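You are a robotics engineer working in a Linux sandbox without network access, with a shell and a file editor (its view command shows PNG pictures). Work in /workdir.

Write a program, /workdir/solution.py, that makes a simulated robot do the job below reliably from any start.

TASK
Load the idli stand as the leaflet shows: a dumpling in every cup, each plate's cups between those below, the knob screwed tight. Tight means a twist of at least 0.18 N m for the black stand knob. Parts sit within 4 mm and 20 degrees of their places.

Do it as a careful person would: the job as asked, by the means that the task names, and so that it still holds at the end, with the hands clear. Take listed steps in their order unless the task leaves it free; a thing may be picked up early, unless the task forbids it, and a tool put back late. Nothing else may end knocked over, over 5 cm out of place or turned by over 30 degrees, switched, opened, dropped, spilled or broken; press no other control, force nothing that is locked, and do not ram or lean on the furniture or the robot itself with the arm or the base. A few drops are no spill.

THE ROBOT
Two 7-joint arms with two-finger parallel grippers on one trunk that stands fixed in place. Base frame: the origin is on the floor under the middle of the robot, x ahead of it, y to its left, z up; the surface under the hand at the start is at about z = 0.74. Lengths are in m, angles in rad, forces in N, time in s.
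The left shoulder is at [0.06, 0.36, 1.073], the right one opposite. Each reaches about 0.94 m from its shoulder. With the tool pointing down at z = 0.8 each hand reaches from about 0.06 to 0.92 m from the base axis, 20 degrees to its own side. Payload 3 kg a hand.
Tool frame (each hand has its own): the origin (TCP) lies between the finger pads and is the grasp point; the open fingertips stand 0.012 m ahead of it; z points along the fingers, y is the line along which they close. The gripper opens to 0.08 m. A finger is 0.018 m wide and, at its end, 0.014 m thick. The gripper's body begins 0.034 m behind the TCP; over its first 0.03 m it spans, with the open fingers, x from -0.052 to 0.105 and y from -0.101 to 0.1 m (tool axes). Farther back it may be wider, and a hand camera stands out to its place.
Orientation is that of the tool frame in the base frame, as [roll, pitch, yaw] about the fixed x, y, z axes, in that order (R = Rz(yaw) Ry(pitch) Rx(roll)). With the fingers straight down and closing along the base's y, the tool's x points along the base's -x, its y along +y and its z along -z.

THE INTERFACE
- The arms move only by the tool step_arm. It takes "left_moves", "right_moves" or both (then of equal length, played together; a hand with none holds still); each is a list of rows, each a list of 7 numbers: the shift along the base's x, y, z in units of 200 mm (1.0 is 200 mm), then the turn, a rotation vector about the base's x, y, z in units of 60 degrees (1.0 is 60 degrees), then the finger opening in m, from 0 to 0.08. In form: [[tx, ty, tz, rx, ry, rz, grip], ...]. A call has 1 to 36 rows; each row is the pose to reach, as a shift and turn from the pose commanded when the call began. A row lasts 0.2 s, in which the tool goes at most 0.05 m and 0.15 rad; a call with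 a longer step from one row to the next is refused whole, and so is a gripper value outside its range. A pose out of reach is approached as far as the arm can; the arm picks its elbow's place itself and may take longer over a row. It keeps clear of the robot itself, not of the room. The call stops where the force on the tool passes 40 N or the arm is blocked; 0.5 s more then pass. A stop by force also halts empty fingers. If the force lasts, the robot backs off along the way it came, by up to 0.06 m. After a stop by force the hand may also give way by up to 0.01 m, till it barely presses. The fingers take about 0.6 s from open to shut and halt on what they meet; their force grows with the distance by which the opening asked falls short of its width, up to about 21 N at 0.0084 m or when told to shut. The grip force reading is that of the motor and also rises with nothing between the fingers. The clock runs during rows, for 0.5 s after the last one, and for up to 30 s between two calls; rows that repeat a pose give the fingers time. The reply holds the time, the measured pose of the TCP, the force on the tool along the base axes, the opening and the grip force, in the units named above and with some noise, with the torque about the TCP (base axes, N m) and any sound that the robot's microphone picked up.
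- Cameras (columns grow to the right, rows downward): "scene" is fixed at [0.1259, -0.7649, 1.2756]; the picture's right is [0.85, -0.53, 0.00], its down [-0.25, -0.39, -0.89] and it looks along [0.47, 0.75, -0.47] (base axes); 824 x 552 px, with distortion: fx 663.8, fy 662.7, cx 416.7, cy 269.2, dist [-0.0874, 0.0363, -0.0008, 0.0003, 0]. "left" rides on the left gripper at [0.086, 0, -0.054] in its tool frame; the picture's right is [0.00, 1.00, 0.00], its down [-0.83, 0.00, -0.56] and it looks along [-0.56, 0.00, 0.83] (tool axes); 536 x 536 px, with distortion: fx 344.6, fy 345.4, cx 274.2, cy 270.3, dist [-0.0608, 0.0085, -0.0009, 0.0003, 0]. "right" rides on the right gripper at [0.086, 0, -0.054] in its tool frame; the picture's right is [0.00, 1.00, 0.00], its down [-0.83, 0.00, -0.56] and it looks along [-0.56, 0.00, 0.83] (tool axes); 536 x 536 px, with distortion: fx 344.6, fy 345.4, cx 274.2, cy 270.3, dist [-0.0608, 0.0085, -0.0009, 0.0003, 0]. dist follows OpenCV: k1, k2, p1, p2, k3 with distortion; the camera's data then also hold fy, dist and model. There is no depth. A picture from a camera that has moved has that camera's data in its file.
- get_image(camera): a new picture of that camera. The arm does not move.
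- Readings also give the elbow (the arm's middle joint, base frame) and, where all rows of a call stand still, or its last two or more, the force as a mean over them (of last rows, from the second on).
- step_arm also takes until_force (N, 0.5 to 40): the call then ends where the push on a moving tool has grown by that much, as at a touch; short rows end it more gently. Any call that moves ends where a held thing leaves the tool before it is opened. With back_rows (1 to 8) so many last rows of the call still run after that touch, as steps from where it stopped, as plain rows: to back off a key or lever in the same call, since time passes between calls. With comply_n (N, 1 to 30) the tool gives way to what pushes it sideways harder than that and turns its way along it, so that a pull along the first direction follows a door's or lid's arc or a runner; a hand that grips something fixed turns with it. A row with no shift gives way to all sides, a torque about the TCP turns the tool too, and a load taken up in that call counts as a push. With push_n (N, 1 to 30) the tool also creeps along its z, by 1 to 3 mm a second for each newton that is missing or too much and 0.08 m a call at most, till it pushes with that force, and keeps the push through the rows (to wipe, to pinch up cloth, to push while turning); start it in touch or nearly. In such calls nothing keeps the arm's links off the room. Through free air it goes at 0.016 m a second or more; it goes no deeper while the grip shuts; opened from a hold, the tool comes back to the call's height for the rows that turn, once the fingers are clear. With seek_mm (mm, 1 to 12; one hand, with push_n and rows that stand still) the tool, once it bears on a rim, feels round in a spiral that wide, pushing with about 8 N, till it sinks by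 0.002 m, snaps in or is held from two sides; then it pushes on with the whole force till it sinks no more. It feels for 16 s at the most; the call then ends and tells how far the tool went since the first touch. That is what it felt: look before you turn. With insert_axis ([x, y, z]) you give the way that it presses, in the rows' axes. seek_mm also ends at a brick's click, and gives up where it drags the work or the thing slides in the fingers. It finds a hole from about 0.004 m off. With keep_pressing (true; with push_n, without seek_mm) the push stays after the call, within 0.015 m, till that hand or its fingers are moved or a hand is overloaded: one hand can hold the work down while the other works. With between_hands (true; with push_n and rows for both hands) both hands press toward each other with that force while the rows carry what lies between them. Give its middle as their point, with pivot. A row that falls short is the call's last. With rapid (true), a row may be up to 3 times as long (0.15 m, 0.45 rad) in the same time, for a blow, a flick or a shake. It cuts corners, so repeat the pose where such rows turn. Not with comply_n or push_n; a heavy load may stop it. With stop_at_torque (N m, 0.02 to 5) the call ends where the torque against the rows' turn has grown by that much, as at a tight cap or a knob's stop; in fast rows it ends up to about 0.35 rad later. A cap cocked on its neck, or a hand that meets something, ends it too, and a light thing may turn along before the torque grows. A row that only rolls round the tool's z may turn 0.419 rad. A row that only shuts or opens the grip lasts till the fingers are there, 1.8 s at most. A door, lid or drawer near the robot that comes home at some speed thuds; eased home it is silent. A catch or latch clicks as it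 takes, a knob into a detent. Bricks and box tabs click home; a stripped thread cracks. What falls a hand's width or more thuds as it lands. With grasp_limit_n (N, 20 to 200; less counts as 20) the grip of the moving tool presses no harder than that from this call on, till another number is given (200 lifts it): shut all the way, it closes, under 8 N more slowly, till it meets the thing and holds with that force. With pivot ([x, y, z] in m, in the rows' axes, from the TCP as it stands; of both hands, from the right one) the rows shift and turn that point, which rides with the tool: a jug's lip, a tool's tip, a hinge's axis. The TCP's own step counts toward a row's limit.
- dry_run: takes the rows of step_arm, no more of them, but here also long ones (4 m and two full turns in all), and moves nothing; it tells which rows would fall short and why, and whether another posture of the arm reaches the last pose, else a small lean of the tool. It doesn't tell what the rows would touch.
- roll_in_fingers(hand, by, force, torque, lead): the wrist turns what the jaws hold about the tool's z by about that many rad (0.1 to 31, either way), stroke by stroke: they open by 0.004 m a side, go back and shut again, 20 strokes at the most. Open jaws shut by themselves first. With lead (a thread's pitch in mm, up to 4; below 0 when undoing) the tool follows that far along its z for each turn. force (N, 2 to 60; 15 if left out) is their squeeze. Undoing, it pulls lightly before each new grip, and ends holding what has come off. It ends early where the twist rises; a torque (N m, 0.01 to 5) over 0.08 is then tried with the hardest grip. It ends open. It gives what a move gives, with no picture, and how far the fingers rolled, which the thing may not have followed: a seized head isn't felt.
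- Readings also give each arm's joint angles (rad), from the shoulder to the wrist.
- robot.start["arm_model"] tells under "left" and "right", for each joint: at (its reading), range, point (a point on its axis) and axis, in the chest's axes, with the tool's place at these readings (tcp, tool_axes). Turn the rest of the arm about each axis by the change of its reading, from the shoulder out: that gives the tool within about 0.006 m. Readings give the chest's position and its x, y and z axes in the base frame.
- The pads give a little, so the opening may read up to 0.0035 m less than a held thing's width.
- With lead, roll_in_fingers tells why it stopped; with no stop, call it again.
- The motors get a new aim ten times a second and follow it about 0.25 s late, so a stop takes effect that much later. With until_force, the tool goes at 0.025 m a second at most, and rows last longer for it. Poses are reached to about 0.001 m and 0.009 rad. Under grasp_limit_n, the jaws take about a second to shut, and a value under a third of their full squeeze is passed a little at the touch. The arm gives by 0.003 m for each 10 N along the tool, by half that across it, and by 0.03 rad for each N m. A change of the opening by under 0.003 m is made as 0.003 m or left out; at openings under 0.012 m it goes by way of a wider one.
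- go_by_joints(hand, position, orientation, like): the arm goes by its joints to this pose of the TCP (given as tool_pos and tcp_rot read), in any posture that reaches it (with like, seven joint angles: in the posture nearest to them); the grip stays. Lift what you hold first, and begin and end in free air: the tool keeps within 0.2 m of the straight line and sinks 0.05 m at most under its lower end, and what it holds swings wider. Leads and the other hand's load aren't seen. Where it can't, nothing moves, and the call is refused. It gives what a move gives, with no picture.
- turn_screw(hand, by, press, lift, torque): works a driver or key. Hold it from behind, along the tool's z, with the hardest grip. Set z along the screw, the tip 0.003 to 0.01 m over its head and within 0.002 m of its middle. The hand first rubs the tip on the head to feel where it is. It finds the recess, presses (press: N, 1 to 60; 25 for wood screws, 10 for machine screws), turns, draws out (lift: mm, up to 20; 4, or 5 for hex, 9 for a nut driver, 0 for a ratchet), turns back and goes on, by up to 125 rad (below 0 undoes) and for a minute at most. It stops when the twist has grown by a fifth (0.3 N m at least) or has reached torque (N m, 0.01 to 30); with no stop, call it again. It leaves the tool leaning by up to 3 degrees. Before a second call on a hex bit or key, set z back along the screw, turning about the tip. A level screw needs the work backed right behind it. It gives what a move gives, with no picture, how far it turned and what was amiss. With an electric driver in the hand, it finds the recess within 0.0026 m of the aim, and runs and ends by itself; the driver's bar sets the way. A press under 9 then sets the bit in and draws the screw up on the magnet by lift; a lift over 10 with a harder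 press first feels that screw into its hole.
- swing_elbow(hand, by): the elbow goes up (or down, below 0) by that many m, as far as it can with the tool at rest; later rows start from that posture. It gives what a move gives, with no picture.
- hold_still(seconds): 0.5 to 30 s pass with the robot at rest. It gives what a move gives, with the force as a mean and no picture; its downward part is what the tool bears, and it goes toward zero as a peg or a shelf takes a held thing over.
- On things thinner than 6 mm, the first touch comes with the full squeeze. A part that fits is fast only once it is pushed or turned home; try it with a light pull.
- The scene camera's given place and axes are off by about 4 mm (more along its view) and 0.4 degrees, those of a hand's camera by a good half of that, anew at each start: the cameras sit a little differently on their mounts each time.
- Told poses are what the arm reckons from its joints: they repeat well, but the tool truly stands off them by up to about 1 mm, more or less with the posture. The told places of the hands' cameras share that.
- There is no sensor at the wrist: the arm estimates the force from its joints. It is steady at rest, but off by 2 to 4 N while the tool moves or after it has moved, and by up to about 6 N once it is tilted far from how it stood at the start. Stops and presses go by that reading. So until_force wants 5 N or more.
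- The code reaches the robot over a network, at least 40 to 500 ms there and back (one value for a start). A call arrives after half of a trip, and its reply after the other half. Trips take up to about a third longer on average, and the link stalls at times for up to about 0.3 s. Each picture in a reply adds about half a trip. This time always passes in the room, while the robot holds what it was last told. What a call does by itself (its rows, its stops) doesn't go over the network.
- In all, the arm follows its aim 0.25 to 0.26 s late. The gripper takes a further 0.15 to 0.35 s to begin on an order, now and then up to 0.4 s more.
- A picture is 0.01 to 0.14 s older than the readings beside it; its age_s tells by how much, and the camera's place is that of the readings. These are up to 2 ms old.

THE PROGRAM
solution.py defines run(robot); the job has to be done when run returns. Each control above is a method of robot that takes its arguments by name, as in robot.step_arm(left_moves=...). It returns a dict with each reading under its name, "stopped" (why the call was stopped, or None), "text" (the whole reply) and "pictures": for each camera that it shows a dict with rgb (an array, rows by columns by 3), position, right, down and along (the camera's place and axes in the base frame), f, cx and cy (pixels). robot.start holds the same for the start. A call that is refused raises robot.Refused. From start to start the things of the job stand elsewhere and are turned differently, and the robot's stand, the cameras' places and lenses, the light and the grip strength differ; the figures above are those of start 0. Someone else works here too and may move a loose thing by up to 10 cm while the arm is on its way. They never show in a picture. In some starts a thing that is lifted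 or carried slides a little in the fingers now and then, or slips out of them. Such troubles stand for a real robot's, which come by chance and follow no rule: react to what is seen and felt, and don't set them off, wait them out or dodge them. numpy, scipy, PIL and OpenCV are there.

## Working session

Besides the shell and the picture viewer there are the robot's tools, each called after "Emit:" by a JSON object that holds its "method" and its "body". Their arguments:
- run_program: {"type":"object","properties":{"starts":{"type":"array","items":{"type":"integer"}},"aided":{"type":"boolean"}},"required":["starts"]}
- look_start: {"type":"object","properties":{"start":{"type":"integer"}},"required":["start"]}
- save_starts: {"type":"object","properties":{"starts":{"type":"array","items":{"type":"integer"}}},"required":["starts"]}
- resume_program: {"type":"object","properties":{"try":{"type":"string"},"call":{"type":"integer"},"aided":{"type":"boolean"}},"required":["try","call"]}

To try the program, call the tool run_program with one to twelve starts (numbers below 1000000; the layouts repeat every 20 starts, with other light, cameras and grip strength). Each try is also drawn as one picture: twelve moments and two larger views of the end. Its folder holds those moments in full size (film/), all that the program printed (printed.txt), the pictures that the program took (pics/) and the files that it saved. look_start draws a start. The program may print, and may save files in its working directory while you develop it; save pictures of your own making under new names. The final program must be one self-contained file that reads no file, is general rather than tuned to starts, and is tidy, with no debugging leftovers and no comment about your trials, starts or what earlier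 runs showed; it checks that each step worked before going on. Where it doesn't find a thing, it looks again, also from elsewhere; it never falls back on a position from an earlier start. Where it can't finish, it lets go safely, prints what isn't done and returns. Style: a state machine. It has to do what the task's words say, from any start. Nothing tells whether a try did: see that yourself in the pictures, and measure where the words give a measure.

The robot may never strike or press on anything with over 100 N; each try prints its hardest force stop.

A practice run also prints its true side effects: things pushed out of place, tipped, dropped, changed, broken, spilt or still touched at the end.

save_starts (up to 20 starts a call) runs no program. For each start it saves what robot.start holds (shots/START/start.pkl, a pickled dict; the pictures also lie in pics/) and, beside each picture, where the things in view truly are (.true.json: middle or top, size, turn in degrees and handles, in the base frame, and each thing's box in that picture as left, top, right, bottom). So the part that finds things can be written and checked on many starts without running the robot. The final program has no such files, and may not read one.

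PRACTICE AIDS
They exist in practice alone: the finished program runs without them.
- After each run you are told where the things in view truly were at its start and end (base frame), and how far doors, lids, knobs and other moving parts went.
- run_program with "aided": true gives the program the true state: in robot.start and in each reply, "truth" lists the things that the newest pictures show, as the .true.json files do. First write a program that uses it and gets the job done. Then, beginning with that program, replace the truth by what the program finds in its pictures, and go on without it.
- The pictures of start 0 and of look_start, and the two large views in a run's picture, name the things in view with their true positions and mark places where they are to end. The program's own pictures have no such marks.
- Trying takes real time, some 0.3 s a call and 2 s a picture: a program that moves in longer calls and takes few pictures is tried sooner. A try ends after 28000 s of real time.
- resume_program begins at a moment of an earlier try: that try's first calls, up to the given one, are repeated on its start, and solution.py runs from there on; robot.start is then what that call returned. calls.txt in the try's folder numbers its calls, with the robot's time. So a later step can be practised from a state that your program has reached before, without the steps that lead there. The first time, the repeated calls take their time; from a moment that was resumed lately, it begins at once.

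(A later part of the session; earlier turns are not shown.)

Emit:
{"method": "run_program", "body": {"starts": [4,5,6,7,8,9]}}

```text
start 4: the program ran to its end; ended at 1499 s after 680 calls; force stops 0; side effects: dumpling broken; picture: runs/028_start4/film.png
truly, at the start (base frame, m): idli stand middle [0.485, 0.162, 0.826], turned -93.0 degrees; idli plate middle [0.37, 0.526, 0.756], turned -90.0 degrees; rice dumpling middle [0.422, 0.399, 0.761], turned -90.0 degrees; rice dumpling middle [0.497, 0.399, 0.761], turned -40.0 degrees; rice dumpling middle [0.572, 0.399, 0.761], turned 10.0 degrees; steel spacer middle [0.332, 0.397, 0.754], turned -90.0 degrees; idli plate middle [0.368, -0.18, 0.756], turned -73.0 degrees; rice dumpling middle [0.417, -0.052, 0.761], turned -68.0 degrees; rice dumpling middle [0.492, -0.05, 0.761], turned -18.0 degrees; rice dumpling middle [0.567, -0.048, 0.761], turned 32.0 degrees; steel spacer middle [0.327, -0.052, 0.754], turned -88.0 degrees; idli plate middle [0.544, 0.526, 0.756], turned -60.0 degrees; rice dumpling middle [0.422, 0.329, 0.761], turned -50.0 degrees; rice dumpling middle [0.497, 0.329, 0.761], turned 0.0 degrees; rice dumpling middle [0.572, 0.329, 0.761], turned 50.0 degrees; steel spacer middle [0.383, 0.256, 0.75], turned 165.0 degrees
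truly, at the end (base frame, m): idli stand middle [0.485, 0.162, 0.826], turned -93.0 degrees; idli plate middle [0.484, 0.162, 0.85], turned -91.0 degrees; rice dumpling middle [0.422, 0.399, 0.761], turned -90.0 degrees; rice dumpling middle [0.462, 0.125, 0.857], turned -90.0 degrees; rice dumpling middle [0.572, 0.399, 0.761], turned 10.0 degrees; steel spacer middle [0.332, 0.397, 0.754], turned -90.0 degrees; idli plate middle [0.368, -0.18, 0.756], turned -73.0 degrees; rice dumpling middle [0.441, 0.162, 0.817], turned 101.0 degrees; rice dumpling middle [0.507, 0.124, 0.817], turned -43.0 degrees; rice dumpling middle [0.566, -0.046, 0.761], turned 32.0 degrees; idli plate middle [0.485, 0.161, 0.77], turned -91.0 degrees; rice dumpling middle [0.507, 0.199, 0.817], turned -80.0 degrees; rice dumpling middle [0.496, 0.33, 0.761], turned 0.0 degrees; rice dumpling middle [0.529, 0.161, 0.857], turned 50.0 degrees; idli plate middle [0.486, 0.162, 0.81], turned -31.0 degrees; rice dumpling middle [0.465, 0.2, 0.777], turned -80.0 degrees
grip: the fingers did not close on the dumpling
fill_cup: the dumpling is not in the fingers
fill_cup: the dumpling is not in the fingers
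fill_cup: the dumpling is not in the fingers
fill_cup: the dumpling is not in the fingers
fill_cup: the dumpling is not in the fingers
grip: the fingers did not close on the dumpling
fill_cup: the dumpling is not in the fingers
fill_cup: the dumpling is not in the fingers
fill_cup: the dumpling is not in the fingers
grip: the fingers did not close on the dumpling
approach: the spacer is not where it was
grip: the fingers did not close on the dumpling
inspect: the right arm stopped: the pose was not reached
fill_cup: the dumpling is not in the fingers
Not done: the stand holds 3 of 4 plates, 8 of 12 dumplings and 2 of 3 spacers; the knob is not tight.

start 5: the program ran to its end; ended at 1060 s after 462 calls; force stops 0; side effects: none; picture: runs/028_start5/film.png
truly, at the start (base frame, m): idli stand middle [0.487, 0.059, 0.826], turned -94.0 degrees; idli plate middle [0.37, 0.426, 0.756], turned -90.0 degrees; rice dumpling middle [0.422, 0.299, 0.761], turned -90.0 degrees; rice dumpling middle [0.497, 0.299, 0.761], turned -40.0 degrees; rice dumpling middle [0.572, 0.299, 0.761], turned 10.0 degrees; steel spacer middle [0.332, 0.297, 0.754], turned -90.0 degrees; idli plate middle [0.382, -0.289, 0.756], turned -74.0 degrees; rice dumpling middle [0.433, -0.161, 0.761], turned -69.0 degrees; rice dumpling middle [0.508, -0.161, 0.761], turned -19.0 degrees; rice dumpling middle [0.583, -0.16, 0.761], turned 31.0 degrees; steel spacer middle [0.343, -0.16, 0.754], turned -89.0 degrees; idli plate middle [0.544, 0.426, 0.756], turned -60.0 degrees; rice dumpling middle [0.404, 0.218, 0.761], turned -48.0 degrees; rice dumpling middle [0.495, 0.21, 0.761], turned -25.0 degrees; rice dumpling middle [0.572, 0.229, 0.761], turned 50.0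 degrees; steel spacer middle [0.371, 0.081, 0.75], turned 46.0 degrees
truly, at the end (base frame, m): idli plate middle [0.565, 0.034, 0.81], turned -39.0 degrees; rice dumpling middle [0.581, -0.007, 0.897], turned -126.0 degrees; idli plate middle [0.565, 0.034, 0.89], turned -40.0 degrees; rice dumpling middle [0.523, 0.041, 0.897], turned -70.0 degrees; rice dumpling middle [0.594, 0.067, 0.897], turned -16.0 degrees; rice dumpling middle [0.536, -0.001, 0.857], turned -145.0 degrees; idli plate middle [0.565, 0.034, 0.77], turned -98.0 degrees; idli plate middle [0.564, 0.035, 0.85], turned 21.0 degrees; black stand knob middle [0.565, 0.034, 0.916], turned -149.0 degrees; red tray middle [0.457, 0.352, 0.746], turned -90.0 degrees

start 6: the program ran to its end; ended at 1683 s after 716 calls; force stops 0; side effects: none; picture: runs/028_start6/film.png
truly, at the start (base frame, m): idli stand middle [0.553, -0.052, 0.826], turned -96.0 degrees; idli plate middle [0.45, 0.328, 0.756], turned -88.0 degrees; rice dumpling middle [0.506, 0.202, 0.761], turned -88.0 degrees; rice dumpling middle [0.581, 0.205, 0.761], turned -38.0 degrees; rice dumpling middle [0.656, 0.207, 0.761], turned 12.0 degrees; steel spacer middle [0.416, 0.198, 0.754], turned -88.0 degrees; idli plate middle [0.477, -0.381, 0.756], turned -77.0 degrees; rice dumpling middle [0.533, -0.256, 0.761], turned -72.0 degrees; rice dumpling middle [0.608, -0.258, 0.761], turned -22.0 degrees; rice dumpling middle [0.683, -0.261, 0.761], turned 28.0 degrees; steel spacer middle [0.443, -0.251, 0.754], turned -92.0 degrees; idli plate middle [0.624, 0.333, 0.756], turned -58.0 degrees; rice dumpling middle [0.525, 0.126, 0.761], turned -27.0 degrees; rice dumpling middle [0.583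, 0.135, 0.761], turned 2.0 degrees; rice dumpling middle [0.658, 0.137, 0.761], turned 52.0 degrees; steel spacer middle [0.443, 0.166, 0.754], turned -97.0 degrees
truly, at the end (base frame, m): idli stand middle [0.551, -0.05, 0.826], turned -96.0 degrees; idli plate middle [0.55, -0.05, 0.81], turned -25.0 degrees; rice dumpling middle [0.532, -0.09, 0.857], turned -64.0 degrees; rice dumpling middle [0.525, -0.014, 0.857], turned 132.0 degrees; rice dumpling middle [0.656, 0.207, 0.761], turned 12.0 degrees; steel spacer middle [0.55, -0.051, 0.872], turned -88.0 degrees; idli plate middle [0.55, -0.05, 0.85], turned -85.0 degrees; rice dumpling middle [0.574, -0.086, 0.817], turned -147.0 degrees; rice dumpling middle [0.593, -0.048, 0.857], turned -75.0 degrees; idli plate middle [0.55, -0.051, 0.77], turned -86.0 degrees; rice dumpling middle [0.525, 0.125, 0.761], turned -27.0 degrees; rice dumpling middle [0.506, -0.053, 0.817], turned 177.0 degrees; rice dumpling middle [0.659, 0.138, 0.761], turned 51.0 degrees; idli plate middle [0.651, -0.387, 0.756], turned -43.0 degrees; rice dumpling middle [0.531, -0.089, 0.777], turned -47.0 degrees; black stand knob middle [0.445, -0.188, 0.758], turned -92.0 degrees
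fill_cup: the dumpling is not in the fingers
fill_cup: the dumpling is not in the fingers
inspect: the stand is not as expected
grip: the right arm stopped: stopped in row 6 (right hand): the held thing left the tool; the commanded pose is now the measured one
grip: the fingers did not close on the dumpling
fill_cup: the dumpling is not in the fingers
grip: the fingers did not close on the dumpling
fill_cup: the dumpling is not in the fingers
grip: the fingers did not close on the dumpling
fill_cup: the dumpling is not in the fingers
fill_cup: the dumpling is not in the fingers
grip: the fingers did not close on the dumpling
fill_cup: the left arm stopped: the pose was not reached
grip: the fingers did not close on the dumpling
sight: the right arm stopped: the pose was not reached
Not done: the stand holds 3 of 4 plates, 9 of 12 dumplings and 3 of 3 spacers; the knob is not tight.

start 7: the program ran to its end; ended at 1470 s after 649 calls; force stops 0; side effects: none; picture: runs/028_start7/film.png
truly, at the start (base frame, m): idli stand middle [0.492, 0.068, 0.826], turned -100.0 degrees; idli plate middle [0.434, 0.435, 0.756], turned -92.0 degrees; rice dumpling middle [0.482, 0.306, 0.761], turned -92.0 degrees; rice dumpling middle [0.557, 0.304, 0.761], turned -42.0 degrees; rice dumpling middle [0.632, 0.302, 0.761], turned 8.0 degrees; steel spacer middle [0.392, 0.307, 0.754], turned -92.0 degrees; idli plate middle [0.423, -0.302, 0.756], turned -69.0 degrees; rice dumpling middle [0.461, -0.17, 0.761], turned -64.0 degrees; rice dumpling middle [0.536, -0.162, 0.761], turned -14.0 degrees; rice dumpling middle [0.61, -0.155, 0.761], turned 36.0 degrees; steel spacer middle [0.371, -0.178, 0.754], turned -84.0 degrees; idli plate middle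 [0.608, 0.43, 0.756], turned -62.0 degrees; rice dumpling middle [0.48, 0.236, 0.761], turned -52.0 degrees; rice dumpling middle [0.555, 0.234, 0.761], turned -2.0 degrees; rice dumpling middle [0.63, 0.232, 0.761], turned 48.0 degrees; steel spacer middle [0.623, 0.145, 0.75], turned -19.0 degrees
truly, at the end (base frame, m): idli stand middle [0.498, 0.066, 0.826], turned -102.0 degrees; idli plate middle [0.497, 0.066, 0.85], turned -94.0 degrees; rice dumpling middle [0.518, 0.025, 0.897], turned -125.0 degrees; rice dumpling middle [0.454, 0.07, 0.897], turned -77.0 degrees; rice dumpling middle [0.521, 0.1, 0.897], turned 38.0 degrees; idli plate middle [0.498, 0.066, 0.81], turned -33.0 degrees; rice dumpling middle [0.522, 0.102, 0.817], turned 53.0 degrees; idli plate middle [0.498, 0.066, 0.89], turned 84.0 degrees; rice dumpling middle [0.474, 0.031, 0.857], turned -131.0 degrees; idli plate middle [0.498, 0.066, 0.77], turned 28.0 degrees; black stand knob middle [0.498, 0.066, 0.916], turned 7.0 degrees; red tray middle [0.518, 0.358, 0.746], turned -92.0 degrees
grip: the fingers met something on the way down to the plate
sight: the rod is not seen
sight: the rod is not seen
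sight: the rod is not seen
sight: the rod is not seen
sight: the rod is not seen
sight: the rod is not seen
sight: the rod is not seen
sight: the rod is not seen
sight: the rod is not seen
sight: the rod is not seen
sight: the rod is not seen
sight: the rod is not seen
sight: the rod is not seen

start 8: the program ran to its end; ended at 1056 s after 480 calls; force stops 0; side effects: none; picture: runs/028_start8/film.png
truly, at the start (base frame, m): idli stand middle [0.548, -0.006, 0.826], turned -101.0 degrees; idli plate middle [0.42, 0.376, 0.756], turned -90.0 degrees; rice dumpling middle [0.472, 0.249, 0.761], turned -90.0 degrees; rice dumpling middle [0.547, 0.249, 0.761], turned -40.0 degrees; rice dumpling middle [0.622, 0.249, 0.761], turned 10.0 degrees; steel spacer middle [0.382, 0.247, 0.754], turned -90.0 degrees; idli plate middle [0.42, -0.336, 0.756], turned -75.0 degrees; rice dumpling middle [0.472, -0.209, 0.761], turned -70.0 degrees; rice dumpling middle [0.547, -0.209, 0.761], turned -20.0 degrees; rice dumpling middle [0.622, -0.209, 0.761], turned 30.0 degrees; steel spacer middle [0.382, -0.207, 0.754], turned -90.0 degrees; idli plate middle [0.594, 0.376, 0.756], turned -60.0 degrees; rice dumpling middle [0.472, 0.179, 0.761], turned -50.0 degrees; rice dumpling middle [0.547, 0.179, 0.761], turned 0.0 degrees; rice dumpling middle [0.622, 0.179, 0.761], turned 50.0 degrees; steel spacer middle [0.399, 0.0, 0.75], turned 125.0 degrees
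truly, at the end (base frame, m): idli stand middle [0.552, -0.005, 0.826], turned -103.0 degrees; idli plate middle [0.551, -0.006, 0.81], turned -33.0 degrees; rice dumpling middle [0.576, 0.03, 0.817], turned -48.0 degrees; rice dumpling middle [0.508, -0.004, 0.817], turned -133.0 degrees; idli plate middle [0.552, -0.006, 0.89], turned -34.0 degrees; rice dumpling middle [0.51, -0.002, 0.897], turned -54.0 degrees; rice dumpling middle [0.533, 0.034, 0.857], turned 26.0 degrees; rice dumpling middle [0.527, -0.041, 0.857], turned -139.0 degrees; idli plate middle [0.552, -0.005, 0.77], turned -93.0 degrees; rice dumpling middle [0.533, 0.033, 0.777], turned 137.0 degrees; idli plate middle [0.552, -0.006, 0.85], turned 26.0 degrees; rice dumpling middle [0.572, -0.046, 0.897], turned 115.0 degrees; rice dumpling middle [0.578, 0.03, 0.897], turned -10.0 degrees; black stand knob middle [0.552, -0.005, 0.916], turned -139.0 degrees; red tray middle [0.507, 0.302, 0.746], turned -90.0 degrees; red tray middle [0.507, -0.262, 0.746], turned -90.0 degrees
approach: no dumpling is seen where it can be gripped

start 9: the program ran to its end; ended at 1298 s after 499 calls; force stops 0; side effects: none; picture: runs/028_start9/film.png
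truly, at the start (base frame, m): idli stand middle [0.592, 0.066, 0.826], turned -86.0 degrees; idli plate middle [0.461, 0.431, 0.756], turned -91.0 degrees; rice dumpling middle [0.512, 0.304, 0.761], turned -91.0 degrees; rice dumpling middle [0.587, 0.303, 0.761], turned -41.0 degrees; rice dumpling middle [0.662, 0.302, 0.761], turned 9.0 degrees; steel spacer middle [0.422, 0.303, 0.754], turned -91.0 degrees; idli plate middle [0.47, -0.286, 0.756], turned -75.0 degrees; rice dumpling middle [0.522, -0.159, 0.761], turned -70.0 degrees; rice dumpling middle [0.597, -0.159, 0.761], turned -20.0 degrees; rice dumpling middle [0.672, -0.159, 0.761], turned 30.0 degrees; steel spacer middle [0.432, -0.157, 0.754], turned -90.0 degrees; idli plate middle [0.635, 0.43, 0.756], turned -61.0 degrees; rice dumpling middle [0.509, 0.247, 0.761], turned -73.0 degrees; rice dumpling middle [0.587, 0.233, 0.761], turned -1.0 degrees; rice dumpling middle [0.662, 0.232, 0.761], turned 49.0 degrees; steel spacer middle [0.448, 0.083, 0.75], turned -26.0 degrees
truly, at the end (base frame, m): idli stand middle [0.594, 0.069, 0.826], turned -89.0 degrees; idli plate middle [0.594, 0.069, 0.89], turned -38.0 degrees; rice dumpling middle [0.62, 0.103, 0.897], turned -64.0 degrees; rice dumpling middle [0.548, 0.076, 0.897], turned -70.0 degrees; rice dumpling middle [0.61, 0.029, 0.897], turned -20.0 degrees; idli plate middle [0.594, 0.069, 0.85], turned -92.0 degrees; rice dumpling middle [0.575, 0.107, 0.857], turned 51.0 degrees; rice dumpling middle [0.573, 0.033, 0.857], turned -143.0 degrees; idli plate middle [0.594, 0.069, 0.77], turned -93.0 degrees; rice dumpling middle [0.574, 0.107, 0.777], turned 64.0 degrees; idli plate middle [0.594, 0.07, 0.81], turned -32.0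 degrees; rice dumpling middle [0.552, 0.071, 0.817], turned -148.0 degrees; black stand knob middle [0.594, 0.069, 0.916], turned -134.0 degrees; red tray middle [0.548, 0.357, 0.746], turned -91.0 degrees
approach: the plate is not where it was
```

```bash
cd /workdir; python tmp/sum.py 28
```

```text
== 028_start4 cpu 469
 plate yaws [-0.2, -0.7, -0.5]
 pokes 6
 dumpling gaps [31.7, 36.2, 34.6, 33.3, 33.3, 33.6, 32.6, 33.0, 33.0, 33.3, 27.8, 34.2, 34.9, 32.6, 34.2, 28.5, 34.2, 33.3, 27.8, 34.2, 33.0] force 0.3 23.1
 held -1.006 2.0 squeeze [34.5]
     74   ! grip step_arm stopped in row 2 (left hand): the held thing left the tool; the commanded pose is now the measured one []
     74 TROUBLE grip: the fingers did not close on the dumpling
    104 TROUBLE fill_cup: the dumpling is not in the fingers
    135 TROUBLE fill_cup: the dumpling is not in the fingers
    255   ! grip step_arm stopped in row 2 (right hand): the held thing left the tool; the commanded pose is now the measured one []
    258 TROUBLE fill_cup: the dumpling is not in the fingers
    285   ! grip step_arm stopped in row 2 (left hand): the held thing left the tool; the commanded pose is now the measured one []
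    288 TROUBLE fill_cup: the dumpling is not in the fingers
    330   ! grip step_arm stopped in row 2 (right hand): the held thing left the tool; the commanded pose is now the measured one []
    331   ! grip step_arm None ['heard: thud']
    334 TROUBLE fill_cup: the dumpling is not in the fingers
    362   ! grip step_arm stopped in row 2 (left hand): the held thing left the tool; the commanded pose is now the measured one []
    362 TROUBLE grip: the fingers did not close on the dumpling
    392 TROUBLE fill_cup: the dumpling is not in the fingers
    423 TROUBLE fill_cup: the dumpling is not in the fingers
    450   ! grip step_arm stopped in row 2 (right hand): the held thing left the tool; the commanded pose is now the measured one []
    453 TROUBLE fill_cup: the dumpling is not in the fingers
    497   ! grip step_arm stopped in row 2 (left hand): the held thing left the tool; the commanded pose is now the measured one []
    497 TROUBLE grip: the fingers did not close on the dumpling
    536 TROUBLE approach: the spacer is not where it was
    615   ! grip step_arm stopped in row 2 (left hand): the held thing left the tool; the commanded pose is now the measured one []
    615 TROUBLE grip: the fingers did not close on the dumpling
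    635 TROUBLE inspect: the right arm stopped: the pose was not reached
    674   ! grip step_arm stopped in row 2 (left hand): the held thing left the tool; the commanded pose is now the measured one []
    677 TROUBLE fill_cup: the dumpling is not in the fingers
== 028_start5 cpu 158
 plate yaws [0.2, -0.2, 0.8, 0.7]
 pokes 8
 dumpling gaps [34.2, 34.4, 34.4, 34.4, 34.2, 34.4, 34.8, 34.2, 34.4, 34.4, 34.4, 34.4] force 0.5 1.9
 held 0.2978 0.7745 squeeze [29.8]
 twist n 27 mean8 [-0.04, 0.05, 0.12, 0.11, 0.21] 0.2721 z 930.8 929.3
== 028_start6 cpu 471
 plate yaws [3.9, 4.3, 4.4]
 pokes 6
 dumpling gaps [33.0, 35.0, 33.5, 36.6, 35.0, 28.7, 35.5, 35.0, 31.5, 35.2, 32.6, 28.7, 33.7, 32.6, 35.9, 34.7, 30.8, 33.0, 28.9, 33.3, 33.3] force 0.3 16.9
 held -1.033 6.0 squeeze [25.3]
     73   ! grip step_arm stopped in row 2 (left hand): the held thing left the tool; the commanded pose is now the measured one []
     76 TROUBLE fill_cup: the dumpling is not in the fingers
    140 TROUBLE fill_cup: the dumpling is not in the fingers
    160 TROUBLE inspect: the stand is not as expected
    223   ! grip step_arm stopped in row 6 (right hand): the held thing left the tool; the commanded pose is now the measured one []
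    223 TROUBLE grip: the right arm stopped: stopped in row 6 (right hand): the held thing left the tool; the commanded pose is now the measured one
    270   ! grip step_arm stopped in row 2 (left hand): the held thing left the tool; the commanded pose is now the measured one []
    270 TROUBLE grip: the fingers did not close on the dumpling
    299 TROUBLE fill_cup: the dumpling is not in the fingers
    342 TROUBLE grip: the fingers did not close on the dumpling
    386 TROUBLE fill_cup: the dumpling is not in the fingers
    413   ! grip step_arm stopped in row 2 (left hand): the held thing left the tool; the commanded pose is now the measured one []
    413 TROUBLE grip: the fingers did not close on the dumpling
    494   ! grip step_arm stopped in row 2 (right hand): the held thing left the tool; the commanded pose is now the measured one []
    497 TROUBLE fill_cup: the dumpling is not in the fingers
    527 TROUBLE fill_cup: the dumpling is not in the fingers
    570 TROUBLE grip: the fingers did not close on the dumpling
    597   ! grip step_arm stopped in row 2 (left hand): the held thing left the tool; the commanded pose is now the measured one []
    599 TROUBLE fill_cup: the left arm stopped: the pose was not reached
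    627   ! grip step_arm stopped in row 2 (left hand): the held thing left the tool; the commanded pose is now the measured one []
    627 TROUBLE grip: the fingers did not close on the dumpling
    709 TROUBLE sight: the right arm stopped: the pose was not reached
== 028_start7 cpu 288
 plate yaws [-0.1, -0.4, -0.2, -1.2]
 pokes 8
 dumpling gaps [34.2, 34.6, 34.6, 34.6, 34.6, 34.2, 34.2, 34.6, 34.6, 34.2, 34.6, 34.2] force 0.9 2.1
 held 0.5122 0.7678 squeeze [36.4]
 twist n 16 mean8 [0.2, 0.23, 0.24] 0.241 z 930.4 930.5
     53 TROUBLE grip: the fingers met something on the way down to the plate
    344 TROUBLE sight: the rod is not seen
    347 TROUBLE sight: the rod is not seen
    350 TROUBLE sight: the rod is not seen
    385 TROUBLE sight: the rod is not seen
    388 TROUBLE sight: the rod is not seen
    391 TROUBLE sight: the rod is not seen
    426 TROUBLE sight: the rod is not seen
    429 TROUBLE sight: the rod is not seen
    432 TROUBLE sight: the rod is not seen
    467 TROUBLE sight: the rod is not seen
    470 TROUBLE sight: the rod is not seen
    473 TROUBLE sight: the rod is not seen
    509 TROUBLE sight: the rod is not seen
== 028_start8 cpu 191
 plate yaws [-0.2, -0.1, 0.0, -0.4]
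 pokes 8
 dumpling gaps [34.2, 34.4, 34.4, 33.9, 34.2, 34.2, 34.2, 34.4, 34.2, 34.2, 34.2, 34.1] force 0.9 2.2
 held 0.5479 0.7854 squeeze [37.8]
 twist n 22 mean8 [0.03, 0.01, 0.02, 0.16] 0.2622 z 929.7 928.6
    358 TROUBLE approach: no dumpling is seen where it can be gripped
== 028_start9 cpu 189
 plate yaws [-0.0, 0.9, 1.9, -4.3]
 pokes 11
 dumpling gaps [34.6, 34.3, 34.6, 34.8, 34.3, 34.6, 34.3, 34.6, 34.1, 34.6, 34.1, 34.6] force 1.1 1.8
 held 0.4456 0.8273 squeeze [24.5]
 twist n 23 mean8 [0.05, 0.07, 0.16, 0.19] 0.265 z 930.8 928.2
    139 TROUBLE approach: the plate is not where it was
```

```bash
cd /workdir && for s in 4 6; do echo == $s; grep -v "changed by as much" runs/028_start$s/log.txt | grep -v "survey\|inspect\|TROUBLE" | awk '$1<345' | cut -c1-125; done | head -120; for s in 4 5 6 7 8 9; do echo -n "$s: "; awk 'NR>1 && $4=="get_image"{printf "%.2f ", $2-t} {t=$2}' runs/028_start$s/calls.txt | cut -c1-100; echo; done
```

```text
== 4
  13 calib left [-1.31 -1.08 -2.42 -1.86 0.852 1.34] 0.7437 0.2029
  27 calib right [0.866 -2.21 -2.01 4.86 -2.52 2.43] 0.744 0.3341
  51 approach plate left [0.543 0.527 0.743 0.526] [85 38] 54.87 [0.728 -0.513 2.04 0.247]
  55 grip plate 0.0182 0 34.5 [544 527 773]
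  58 load plate [0.4 0.407 -0.487] [0.331 0.458 -0.134] [0.824]
  58 rod [0 0] [-0.459 -0.98] 0.6428 [0.552] [0.925]
  62 poke [-0.463 0.115 -11.2] [1.9, 0.2, 0.7]
  63 down True [0.968 -0.0708 0] None [1.7, 0.1, -0.3]
  71 approach dumpling left [0.496 0.331 0.744 0] [-40 12] -40 [0.143 -1.24 0 0]
  74   ! grip step_arm stopped in row 2 (left hand): the held thing left the tool; the commanded pose is now the measured one
  74 grip dumpling 0.0317 0.035 4.9 [497 330 767]
  98 approach dumpling right [0.486 0.03 0.744 0] [50 12] 50 [0.322 1.76 0 0]
 101 grip dumpling 0.0362 0.035 1 [486 31 767]
 104 held -0.3597 0.0352 0.1 [0.597 -4.47]
 106 held -0.4604 0.0352 0 [0.416 2.98]
 129 approach dumpling left [0.486 0.031 0.744 0] [-40 12] -40 [0.333 0.497 0 0]
 132 grip dumpling 0.0346 0.0347 1.4 [486 31.3 767]
 135 held -0.6433 0.0349 0 [-3.17 1.37]
 137 held -0.6804 0.0349 0 [-3.44 1.49]
 160 approach dumpling right [0.485 0.03 0.744 0] [0 0] -0 [0.432 0.572 0 0]
 163 grip dumpling 0.0333 0.035 1.4 [485 30.4 767]
 166 held 0.606 0.0333 1.7 [-4.17 0.994]
 166 cup 1 1.105 [155 12] [0.123 -0.371 0]
 176 approach dumpling right [0.415 0.0172 0.744 0] [45 12] 45 [0.0261 0.0983 0 0]
 179 grip dumpling 0.0333 0.035 1.5 [415 17 767]
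 182 held 0.5553 0.0333 1.9 [0.183 -0.368]
 182 cup 0 1.238 [-35 12] [0.432 0.484 0]
 192 approach dumpling right [0.565 0.0214 0.744 0] [35 12] 35 [-0.0191 0.371 0 0]
 195 grip dumpling 0.0336 0.035 1.8 [565 21.2 767]
 198 held 0.7338 0.0336 2.2 [-2.53 -0.866]
 198 cup 2 1.325 [205 12] [0.299 0.0315 0]
 209 approach spacer right [0.328 -0.0527 0.744 0] [-40 38] -40 [-0.738 0.187 0 0]
 213 grip spacer 0.017 0 34.6 [327 -52.2 768]
 216 load spacer [-0.336 -0.615 0.169] [0 0 0] [0.826]
 216 rod [-0.299 0.699] [-0.282 0.392] 0.5768 [0.521] [0.78]
 220 poke [-0.741 1.32 -0.0696] [-0.7, -1.3, 3.5]
 224 poke [-0.141 -0.483 -9.37] [-0.1, -2.8, 2.9]
 225 down True [0.564 -0.466 -0.105] None [-0.1, -2.7, 1.6]
 233 approach plate right [0.543 -0.176 0.742 0.81] [130 38] 142.6 [-1.08 0.418 3.47 -0.584]
 237 grip plate 0.0182 0 35.6 [542 -176 774]
 240 load plate [0.598 -0.0205 0.677] [4.36 0.0839 -0.779] [0.785]
 240 rod [0 0] [0.749 -0.488] 0.5755 [0.408] [0.875]
 244 poke [0.0891 0.296 -9.79] [0.4, 2.1, -1.1]
 245 down True [0.606 -0.0403 0.05] None [0.7, 3.5, -2.4]
 252 approach dumpling right [0.492 -0.051 0.744 0] [35 12] 35 [-0.178 0.276 0 0]
 255   ! grip step_arm stopped in row 2 (right hand): the held thing left the tool; the commanded pose is now the measured on
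 255 grip dumpling 0.0326 0.0347 3.8 [492 -51.5 767]
 258 held -0.4464 0.0355 0 [4.69 -4.01]
 260 held -0.444 0.0355 0 [5.08 -2.59]
 282 approach dumpling left [0.496 0.33 0.744 0] [40 12] 40 [0.319 0.211 0 0]
 285   ! grip step_arm stopped in row 2 (left hand): the held thing left the tool; the commanded pose is now the measured one
 285 grip dumpling 0.033 0.035 2.9 [497 330 766]
 288 held -0.3203 0.0358 0 [4.49 -4.03]
 290 held -0.2954 0.0358 0.1 [4.75 -2.08]
 312 approach dumpling right [0.491 -0.0519 0.744 0] [-5 12] -5 [0.945 0.65 0 0]
 315 grip dumpling 0.033 0.0347 2 [492 -51.1 767]
 318 held 0.5493 0.033 2 [-0.57 -0.316]
 318 cup 2 0.7122 [-30 12] [-0.477 0.416 0]
 327 approach dumpling right [0.566 -0.0485 0.744 0] [30 12] 30 [0.422 0.835 0 0]
 330   ! grip step_arm stopped in row 2 (right hand): the held thing left the tool; the commanded pose is now the measured on
 330 grip dumpling 0.0333 0.035 3.1 [566 -47.8 767]
 331   ! grip step_arm None ['heard: thud']
 334 held -1.006 0.0362 0.1 [4.18 1.02]
 336 held -0.5763 0.0362 0.2 [1.38 -1.82]
== 6
  13 calib left [-1.28 -0.707 -3.43 -0.326 -3.33 -0.225] 0.7434 0.3326
  27 calib right [-0.586 -0.971 -5.2 -2.11 -2.68 -0.926] 0.7435 0.3671
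  50 approach plate left [0.624 0.335 0.743 0.551] [75 38] 43.41 [-0.604 -2 0.939 0.308]
  54 grip plate 0.0185 0 25.3 [623 334 773]
  57 load plate [0.787 -0.579 -1.18] [0.037 0.244 0.0649] [0.812]
  57 rod [0 0] [-0.499 -1.1] 0.6105 [0.57] [0.791]
  61 poke [0.097 0.0162 -10.1] [-0.3, 1.1, -0.3]
  62 down True [0.26 -0.247 0.235] None [0.5, 1.4, -0.3]
  70 approach dumpling left [0.524 0.128 0.743 0] [-25 12] -25 [-0.483 -1.27 0 0]
  73   ! grip step_arm stopped in row 2 (left hand): the held thing left the tool; the commanded pose is now the measured one
  73 grip dumpling 0.033 0.0351 2.6 [524 126 767]
  76 held -0.9996 0.036 0.1 [-1.57 1.81]
  78 held -1.033 0.036 0.1 [-1.68 2.58]
 101 approach dumpling right [0.534 -0.186 0.744 0] [35 12] 35 [0.115 -0.128 0 0]
 104 grip dumpling 0.035 0.0351 1.1 [535 -187 767]
 107 held 0.7715 0.035 0.7 [0.267 0.351]
 107 cup 1 0.8334 [90 12] [0.276 -0.814 0]
 117 approach dumpling right [0.61 -0.189 0.744 0] [35 12] 35 [0.0905 -0.0905 0 0]
 120 grip dumpling 0.0335 0.0351 1.1 [610 -189 767]
 123 held 0.4724 0.0335 1.2 [1.45 0.961]
 123 cup 0 0.8845 [40 12] [-0.483 -1.88 0]
 133 approach dumpling right [0.685 -0.191 0.744 0] [140 12] 140 [0.227 0.119 0 0]
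 136 grip dumpling 0.0366 0.0351 0.3 [686 -191 767]
 140 held -0.2358 0.0348 0.1 [2.09 -4.13]
 142 held -0.369 0.0348 0.1 [-4.14 4.08]
 182 approach dumpling right [0.686 -0.191 0.744 0] [35 0] 35 [-0.918 -0.0532 0 0]
 185 grip dumpling 0.035 0.0351 1.2 [685 -192 767]
 188 held 0.724 0.035 0.5 [0.474 -4.25]
 188 cup 2 2.235 [-80 12] [-0.198 0.0314 0]
 198 approach spacer right [0.442 -0.25 0.744 0] [-90 38] -70 [0.741 -1.17 0 0]
 202 grip spacer 0.0172 0 25 [443 -251 768]
 205 load spacer [-0.103 -0.63 -0.838] [0 0 0] [0.754]
 205 rod [-0.396 0.744] [-0.0102 0.7] 0.6837 [0.697] [0.627]
 209 poke [0.0395 -0.373 -9.86] [-0.5, -0.5, -1.3]
 210 down True [-0.376 -0.468 0.0925] None [-0.9, -0.5, -1.0]
 218 approach plate right [0.477 -0.384 0.741 0.23] [50 38] 101.2 [-0.103 3.46 3.75 0.533]
 222 grip plate 0.0182 0 25.4 [477 -381 774]
 223   ! grip step_arm stopped in row 6 (right hand): the held thing left the tool; the commanded pose is now the measured on
 248 approach plate left [0.449 0.331 0.743 0.0277] [-5 38] 57.54 [-0.142 -2.81 1.61 -0.793]
 252 grip plate 0.0184 0 25.2 [450 327 773]
 255 load plate [-0.0884 0.517 -0.615] [0.158 0.139 -0.101] [0.565]
 255 rod [0 0] [-0.885 -0.0118] 0.2512 [0.107] [0.708]
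 259 poke [0.213 -0.0691 -9.35] [-0.5, 3.5, -0.2]
 260 down True [0.446 -0.142 0.0822] None [-0.7, 1.4, 0.3]
 267 approach dumpling left [0.524 0.128 0.743 0] [45 12] 45 [-0.441 -2.51 0 0]
 270   ! grip step_arm stopped in row 2 (left hand): the held thing left the tool; the commanded pose is now the measured one
 270 grip dumpling 0.0287 0.0351 10.8 [525 125 766]
 293 approach dumpling right [0.533 -0.257 0.744 0] [10 12] 10 [-0.547 0.367 0 0]
 296 grip dumpling 0.0355 0.0351 0.3 [533 -255 767]
 299 held -0.8349 0.0352 0 [3.44 -3.27]
 301 held -0.8112 0.0352 0.1 [3.21 -3.36]
 323 approach dumpling left [0.582 0.137 0.743 0] [40 12] 40 [0.0266 -2.16 0 0]
 326 grip dumpling 0.035 0.0351 0.8 [582 134 766]
 330 held 0.5788 0.035 0.5 [-0.65 -0.177]
4: 0.20 0.20 0.20 0.20 0.10 0.20 0.20 0.20 0.20 0.20 0.20 0.30 0.20 0.30 0.20 0.30 0.20 0.20 0.20 0.20 

5: 0.20 0.30 0.30 0.20 0.20 0.30 0.30 0.30 0.20 0.30 0.20 0.30 0.30 0.20 0.20 0.30 0.20 0.20 0.20 0.30 

6: 0.40 0.40 0.40 0.40 0.40 0.40 0.30 0.40 0.40 0.40 0.40 0.30 0.40 0.30 0.40 0.40 0.30 0.40 0.40 0.40 

7: 0.20 0.20 0.20 0.10 0.20 0.20 0.20 0.10 0.20 0.20 0.30 0.20 0.20 0.20 0.20 0.10 0.20 0.20 0.20 0.20 

8: 0.00 0.10 0.00 0.00 0.00 0.10 0.00 0.00 0.10 0.00 0.00 0.00 0.10 0.00 0.10 0.10 0.00 0.00 0.00 0.10 

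9: 0.50 0.50 0.40 0.50 0.50 0.40 0.40 0.50 0.50 0.40 0.50 0.50 0.40 0.40 0.50 0.40 0.40 0.50 0.50 0.50 
```

```bash
cd /workdir && for r in 015 016 017 018 019; do echo "=== $r"; sed -n '/^def exp/,/^Job.exp/p' runs/${r}_start3/solution.py | cut -c1-230; cut -c1-170 runs/${r}_start3/log.txt | head -14; done
```

```text
=== 015
def exp(self):
    arm=self.arm
    def show(tag): 
        r=arm.reply; self.log(tag,'gap',arm.gap,'F',r[arm.side+'_gripper_force'],r['stopped'])
    self.log(arm.reply['text'])
    for p,yaw in (((0.4545,0.2435),-15),((0.530,0.174),-35)):
        g=hand_pose(np.r_[p,arm.table+TRAY+0.023],deg(yaw),deg(12)); arm.opening=0.05
        arm.move(at_height(arm.pose,g[2]+HOVER),at_height(g,g[2]+HOVER)); arm.look()
        arm.move(g,step=0.02)
        for ask in (0.037,0.036,0.035,0.034,0.033,0.032,0.030):
            arm.set_fingers(0.044,2); arm.set_fingers(ask,3); show(f'ask {ask}'); arm.set_fingers(ask,3); show('   again')
        arm.set_fingers(0.0); arm.set_fingers(0.0,5); show('shut'); self.log(arm.reply['text'])
        arm.set_fingers(0.05,3); arm.move(at_height(g,g[2]+HOVER)); arm.look()
    for ask in (0.036,0.034,0.030):
        arm.set_fingers(0.044,2); arm.set_fingers(ask,3); show(f'empty {ask}'); arm.set_fingers(ask,3); show('   again')
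Job.exp=exp
  70 taken
  75 ask 0.037 gap 0.037 F 0 None
  76    again gap 0.037 F 0.1 None
  78 ask 0.036 gap 0.0363 F 0.9 None
  79    again gap 0.0363 F 0.3 None
  81 ask 0.035 gap 0.0353 F 1.1 None
  82    again gap 0.0353 F 0.9 None
  84   ! exp step_arm stopped in row 3 (left hand): the held thing left the tool; the commanded pose is now the measured one []
  84 ask 0.034 gap 0.0321 F 3.3 stopped in row 3 (left hand): the held thing left the tool; the commanded pose is now the measured one
  85    again gap 0.0337 F 1.5 None
  87 ask 0.033 gap 0.0333 F 2.1 None
  88    again gap 0.0333 F 1.6 None
  90 ask 0.032 gap 0.0329 F 2.6 None
  91   ! exp step_arm stopped in row 3 (left hand): the held thing left the tool; the commanded pose is now the measured one []
=== 016
def exp(self):
    arm=self.arm
    def show(tag): 
        r=arm.reply; return f"{arm.gap*1e3:.1f}/{r[arm.side+'_gripper_force']}{'!' if r['stopped'] else ''}"
    for p,yaw in (((0.4545,0.2435),-15),((0.530,0.244),-15),((0.605,0.244),-15),((0.606,0.174),-35),((0.530,0.174),-35),((0.456,0.173),-35)):
        g=hand_pose(np.r_[p,arm.table+TRAY+0.023],deg(yaw),deg(12)); arm.opening=0.05
        arm.move(at_height(arm.pose,g[2]+HOVER),at_height(g,g[2]+HOVER)); arm.look()
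        arm.move(g,step=0.02)
        for k in range(5):
            o=[]
            for n in range(3): arm.set_fingers(ASK,2); o.append(show(''))
            if k==4:
                s=arm.try_move(at_height(g,g[2]+0.03)); o.append('up '+show('')); arm.look(); arm.try_move(g,step=0.01); o.append(show(''))
            self.log(*o); arm.set_fingers(0.05,2)
        arm.move(at_height(g,g[2]+HOVER)); arm.look()
    for k in range(8):
        arm.set_fingers(0.05,2); arm.set_fingers(ASK,2); self.log('empty',show(''))
Job.exp=exp
  76 33.5/1.7 33.5/1.7 33.5/1.5
  79   ! exp step_arm stopped in row 1 (left hand): the held thing left the tool; the commanded pose is now the measured one []
  80 33.0/2.7 33.0/2.4! 33.0/2.0
  84 33.5/2.3 33.5/2.2 33.5/1.8
  87   ! exp step_arm stopped in row 1 (left hand): the held thing left the tool; the commanded pose is now the measured one []
  88 33.0/2.1 33.0/1.9! 33.0/2.2
  95 33.6/1.6 33.5/1.8 33.5/1.3 up 33.5/1.3 33.5/1.4
 104 33.2/2.2 33.2/2.5 33.2/2.4
 106   ! exp step_arm stopped in row 2 (left hand): the held thing left the tool; the commanded pose is now the measured one []
 108 33.2/0.7! 33.5/2.6 33.5/2.6
 112 33.2/2.3 33.2/2.2 33.2/2.5
 116 33.7/1.8 33.7/1.8 33.7/2.0
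 123 33.5/2.7 33.5/2.3 33.5/2.3 up 33.5/2.1 33.5/2.0
 130   ! exp step_arm stopped in row 2 (left hand): the held thing left the tool; the commanded pose is now the measured one []
=== 017
def exp(self):
    arm=self.arm
    def show(): 
        r=arm.reply; return f"{arm.gap*1e3:.1f}/{r[arm.side+'_gripper_force']}{'!' if r['stopped'] else ''}"
    def A(g): arm.set_fingers(0.05,2); arm.set_fingers(ASK,2)
    def B(g): arm.set_fingers(0.05,1); arm.set_fingers(0.038,2); arm.set_fingers(ASK,2)
    def C(g): arm.set_fingers(0.07,2); arm.set_fingers(ASK,2)
    def D(g):
        arm.set_fingers(0.05,2); arm.opening=ASK; arm.play([arm.pose]*2,grasp_limit_n=20)
    def E(g):
        arm.opening=0.05; arm.play([at_height(g,g[2]+0.002)]*2); arm.opening=ASK; arm.play([at_height(g,g[2]+0.001),g,g,g])
    def F(g):
        arm.set_fingers(0.05,2); arm.move(at_height(g,g[2]+0.025)); arm.set_fingers(ASK,2); arm.try_move(g,step=0.006)
    for (p,yaw),m in zip((((0.4545,0.2435),-15),((0.530,0.244),-15),((0.605,0.244),-15),((0.606,0.174),-35),((0.530,0.174),-35),((0.456,0.173),-35)),(A,B,C,E,F,D)):
        g=hand_pose(np.r_[p,arm.table+TRAY+0.023],deg(yaw),deg(12)); arm.opening=0.05
        arm.move(at_height(arm.pose,g[2]+HOVER),at_height(g,g[2]+HOVER)); arm.look()
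        arm.move(g,step=0.02); o=[]
        for k in range(14 if m is not F else 5):
            m(g); a=show(); arm.set_fingers(ASK,2); o.append(a+'>'+show())
        self.log(m.__name__,*o)
        s=arm.try_move(at_height(g,g[2]+0.03)); arm.look(); arm.try_move(g,step=0.01); arm.set_fingers(0.05,2)
        arm.move(at_height(g,g[2]+HOVER)); arm.look()
Job.exp=exp
  75   ! exp step_arm stopped in row 2 (left hand): the held thing left the tool; the commanded pose is now the measured one []
  79   ! exp step_arm stopped in row 1 (left hand): the held thing left the tool; the commanded pose is now the measured one []
  84   ! exp step_arm stopped in row 2 (left hand): the held thing left the tool; the commanded pose is now the measured one []
 115 A 34.3/1.4!>34.3/0.2 34.6/1.5>34.6/0.9! 34.9/0.6>34.9/1.1 27.7/9.0!>34.9/0.0 34.9/0.0>34.9/0.1 34.9/0.1>34.9/0.1 34.9/0.0>34.9/0.1 34.9/0.1>34.9/0.0 34.9/0.0>34.9/0.
 128   ! exp step_arm stopped in row 1 (left hand): the held thing left the tool; the commanded pose is now the measured one []
 136   ! exp step_arm stopped in row 1 (left hand): the held thing left the tool; the commanded pose is now the measured one []
 152   ! exp step_arm stopped in row 1 (left hand): the held thing left the tool; the commanded pose is now the measured one []
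 180 B 34.6/6.8>32.3/3.6! 35.0/1.3>35.0/1.5 34.3/8.8>34.4/0.0! 34.4/0.8>34.4/0.0 34.7/0.4>34.7/0.3 33.0/6.6>34.0/0.2 34.4/1.4>34.4/0.0! 34.6/1.1>34.4/0.0 34.7/0.8>34.7/0.
 191   ! exp step_arm stopped in row 2 (left hand): the held thing left the tool; the commanded pose is now the measured one []
 231 C 34.3/0.6!>34.4/0.3 28.6/0.4>34.9/0.1 32.9/2.0>32.8/1.4 32.8/1.2>32.8/1.1 32.8/1.6>32.8/1.4 32.8/1.5>32.8/1.8 32.8/1.6>32.8/1.2 32.9/1.6>32.8/1.4 32.8/1.8>32.8/1.3 
 242   ! exp step_arm stopped in row 4 (left hand): the held thing left the tool; the commanded pose is now the measured one []
 245   ! exp step_arm stopped in row 4 (left hand): the held thing left the tool; the commanded pose is now the measured one []
 254   ! exp step_arm stopped in row 4 (left hand): the held thing left the tool; the commanded pose is now the measured one []
 258   ! exp step_arm stopped in row 1 (left hand): the held thing left the tool; the commanded pose is now the measured one []
=== 018
def exp(self):
    arm=self.arm; R=self.robot
    def rows(gs,move=0):
        t=arm.reply['t']; arm.read(R.step_arm(left_moves=[[0,0,(move*((k+1)%2) if k<len(gs)-1 or len(gs)%2==0 else 0)/0.2,0,0,0,g*1e-3] for k,g in enumerate(gs)])); return f"{arm.gap*1e3:.1f}({arm.reply['t']-t:.1f})"
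    arm.move(at_height(arm.pose,0.86))
    for start in (50,44):
        o=[]
        for ask in np.arange(32,36.1,0.5):
            a=rows([start]*2); o.append(f"{ask}:{a[:4]}>"+rows([ask]*2)+rows([ask]*2)[:4])
        self.log('still',start,*o)
    o=[]
    for ask in np.arange(32,36.1,0.5):
        a=rows([50]*2); o.append(f"{ask}:{a[:4]}>"+rows([ask]*6,0.002)+rows([ask]*2)[:4])
    self.log('moving',*o)
    for move in (0,0.002):
      for n in (1,2):
        o=[]
        for b in (33.5,34,34.4,35,35.5):
            a=rows([50]*2); o.append(f"{b}:{a[:4]}>"+rows([33]*n+[b]*(6-n),move)+rows([b]*2)[:4])
        self.log('two',move,n,*o)
    rows([50]*2); rows([40]*2); self.log('small',*[f"{g}:"+rows([g]*2) for g in (39.5,39,38.5,38,37.5,37,36.5,36,35.5,35,34.5,34,34.5,35,35.5,36,36.5,37,37.5)])
    rows([50]*2); self.log('ramp',*[rows([50]*2)+'>'+rows(list(np.arange(49,e-0.01,-1.0))+[e]*2) for e in (36,35,34,33)])
Job.exp=exp
  98 still 50 32.0:50.0>32.1(1.5)32.1 32.5:50.0>32.1(1.5)32.1 33.0:50.0>33.0(1.5)33.0 33.5:50.0>34.0(1.5)34.0 34.0:50.0>34.0(1.4)34.0 34.5:50.0>34.0(1.3)34.0 35.0:50.0>35
 125 still 44 32.0:44.0>32.1(1.5)32.1 32.5:44.0>32.1(1.5)32.1 33.0:44.0>33.0(1.5)33.0 33.5:44.0>34.0(1.5)34.0 34.0:44.0>34.0(1.5)34.0 34.5:44.0>34.0(1.4)34.0 35.0:44.0>35
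 152 moving 32.0:50.0>32.1(1.9)32.1 32.5:50.0>32.1(1.9)32.1 33.0:50.0>33.0(1.8)33.0 33.5:50.0>34.0(1.9)34.0 34.0:50.0>34.0(1.9)34.0 34.5:50.0>34.0(1.9)34.0 35.0:50.0>35.0
 167 two 0 1 33.5:50.0>33.0(2.3)33.0 34:50.0>33.0(2.3)33.0 34.4:50.0>33.0(2.1)33.0 35:50.0>36.0(2.3)36.0 35.5:50.0>36.0(2.2)36.0
 182 two 0 2 33.5:50.0>33.0(2.3)33.0 34:50.0>33.0(2.3)33.0 34.4:50.0>33.0(2.3)33.0 35:50.0>36.0(2.8)36.0 35.5:50.0>36.0(2.3)36.0
 197 two 0.002 1 33.5:50.0>33.0(1.8)33.0 34:50.0>34.0(1.9)34.0 34.4:50.0>34.0(1.9)34.0 35:50.0>35.0(1.8)35.0 35.5:50.0>36.0(1.9)36.0
 212 two 0.002 2 33.5:50.0>33.0(1.9)33.0 34:50.0>33.0(1.9)33.0 34.4:50.0>34.9(1.9)34.9 35:49.8>35.8(2.4)35.8 35.5:49.8>36.0(1.9)36.0
 233 small 39.5:40.0(1.1) 39:40.0(1.0) 38.5:40.0(1.1) 38:37.0(1.6) 37.5:37.0(1.1) 37:37.0(1.1) 36.5:37.0(1.1) 36:37.0(1.1) 35.5:37.0(1.1) 35:34.0(1.6) 34.5:34.0(1.1) 34:3
 242 ramp 50.0(1.1)>36.0(4.1) 50.0(1.5)>34.0(4.6) 50.0(1.3)>33.0(4.5) 50.0(1.4)>34.4(4.7)
cpu 0
=== 019
def exp(self):
    arm=self.arm; R=self.robot
    def show(): 
        r=arm.reply; return f"{arm.gap*1e3:.1f}/{r[arm.side+'_gripper_force']}{'!' if r['stopped'] else ''}"
    def rows(gs,move=0):
        arm.read(R.step_arm(left_moves=[[0,0,(move*((k+1)%2))/0.2,0,0,0,g*1e-3] for k,g in enumerate(gs)])); arm.opening=gs[-1]*1e-3; return show()
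    def G(): return rows([37]*2)+'>'+rows([35]*2)+'>'+rows([35]*2)
    def H(): return rows([34,34,35,35,35,35],0.0005)+'>'+rows([35]*2)
    def I(): return rows([38]*2)+'>'+rows([36]*2)+'>'+rows([36]*2)
    for (p,yaw),m in zip((((0.4545,0.2435),-15),((0.530,0.244),-15),((0.605,0.244),-15),((0.606,0.174),-35),((0.530,0.174),-35),((0.456,0.173),-35)),(G,G,H,H,I,G)):
        g=hand_pose(np.r_[p,arm.table+TRAY+0.023],deg(yaw),deg(12)); arm.opening=0.05
        arm.move(at_height(arm.pose,g[2]+HOVER),at_height(g,g[2]+HOVER)); arm.look()
        arm.move(g,step=0.02); o=[]
        for k in range(12):
            rows([50]*2); o.append(m())
        self.log(m.__name__,*o)
        s=arm.try_move(at_height(g,g[2]+0.03)); arm.look(); arm.try_move(g,step=0.01); arm.set_fingers(0.05,2)
        arm.move(at_height(g,g[2]+HOVER)); arm.look()
Job.exp=exp
  76   ! exp step_arm stopped in row 2 (left hand): the held thing left the tool; the commanded pose is now the measured one []
  80   ! exp step_arm stopped in row 2 (left hand): the held thing left the tool; the commanded pose is now the measured one []
  84   ! exp step_arm stopped in row 2 (left hand): the held thing left the tool; the commanded pose is now the measured one []
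 121 G 37.0/0.0>34.4/1.1!>34.3/0.7 37.2/0.1>34.6/1.5!>34.6/0.8 36.7/0.2>29.7/14.4!>34.9/0.0 36.8/0.0>36.8/0.0>36.8/0.1 36.8/0.0>36.8/0.1>36.8/0.1 36.8/0.1>36.8/0.1>36.8/0
 133   ! exp step_arm stopped in row 2 (left hand): the held thing left the tool; the commanded pose is now the measured one []
 145   ! exp step_arm stopped in row 2 (left hand): the held thing left the tool; the commanded pose is now the measured one []
 178 G 37.0/0.6>28.8/11.9!>35.0/1.0 37.0/0.0>34.2/0.4>34.2/0.4 37.2/0.0>34.4/1.6>34.4/0.7 37.4/0.0>34.7/1.0!>34.6/0.5 36.5/0.1>36.5/0.1>36.5/0.0 36.5/0.0>36.5/0.0>36.5/0.
 223 H 34.2/1.7>34.2/1.7 34.6/1.0>34.6/1.0 34.2/2.2>34.2/1.7 34.4/1.0>34.4/1.7 34.0/2.1>34.0/2.2 34.4/1.8>34.4/1.6 34.9/1.0>34.9/1.2 34.3/1.7>34.3/1.6 34.7/1.2>34.7/1.0 3
 268 H 34.4/1.4>34.4/1.9 34.0/1.9>34.0/1.4 34.4/1.6>34.4/0.9 34.9/1.0>34.9/1.2 34.3/1.4>34.3/2.2 34.7/2.0>34.7/2.1 34.2/2.0>34.2/2.2 34.6/0.9>34.6/1.8 34.2/1.3>34.2/2.1 3
 280   ! exp step_arm stopped in row 2 (left hand): the held thing left the tool; the commanded pose is now the measured one []
 325 I 38.4/0.1>35.7/0.7!>35.7/0.4 37.7/0.3>36.1/0.0>36.3/0.2 38.2/0.0>35.3/0.3>35.3/0.9 38.4/0.0>35.6/0.9>35.4/0.9 38.4/0.0>35.6/0.4>35.6/0.5 37.5/0.0>37.5/0.1>37.5/0.2 
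 337   ! exp step_arm stopped in row 2 (left hand): the held thing left the tool; the commanded pose is now the measured one []
 382 G 37.5/0.1>34.9/1.1!>34.9/1.1 37.0/0.0>34.7/0.0>34.9/0.7 37.0/0.1>34.2/1.4>34.2/0.6 37.1/0.1>34.4/0.8>34.3/0.6 37.2/0.1>34.4/0.8>34.4/0.7 37.5/0.0>34.7/0.4>34.7/1.2 
cpu 1
```

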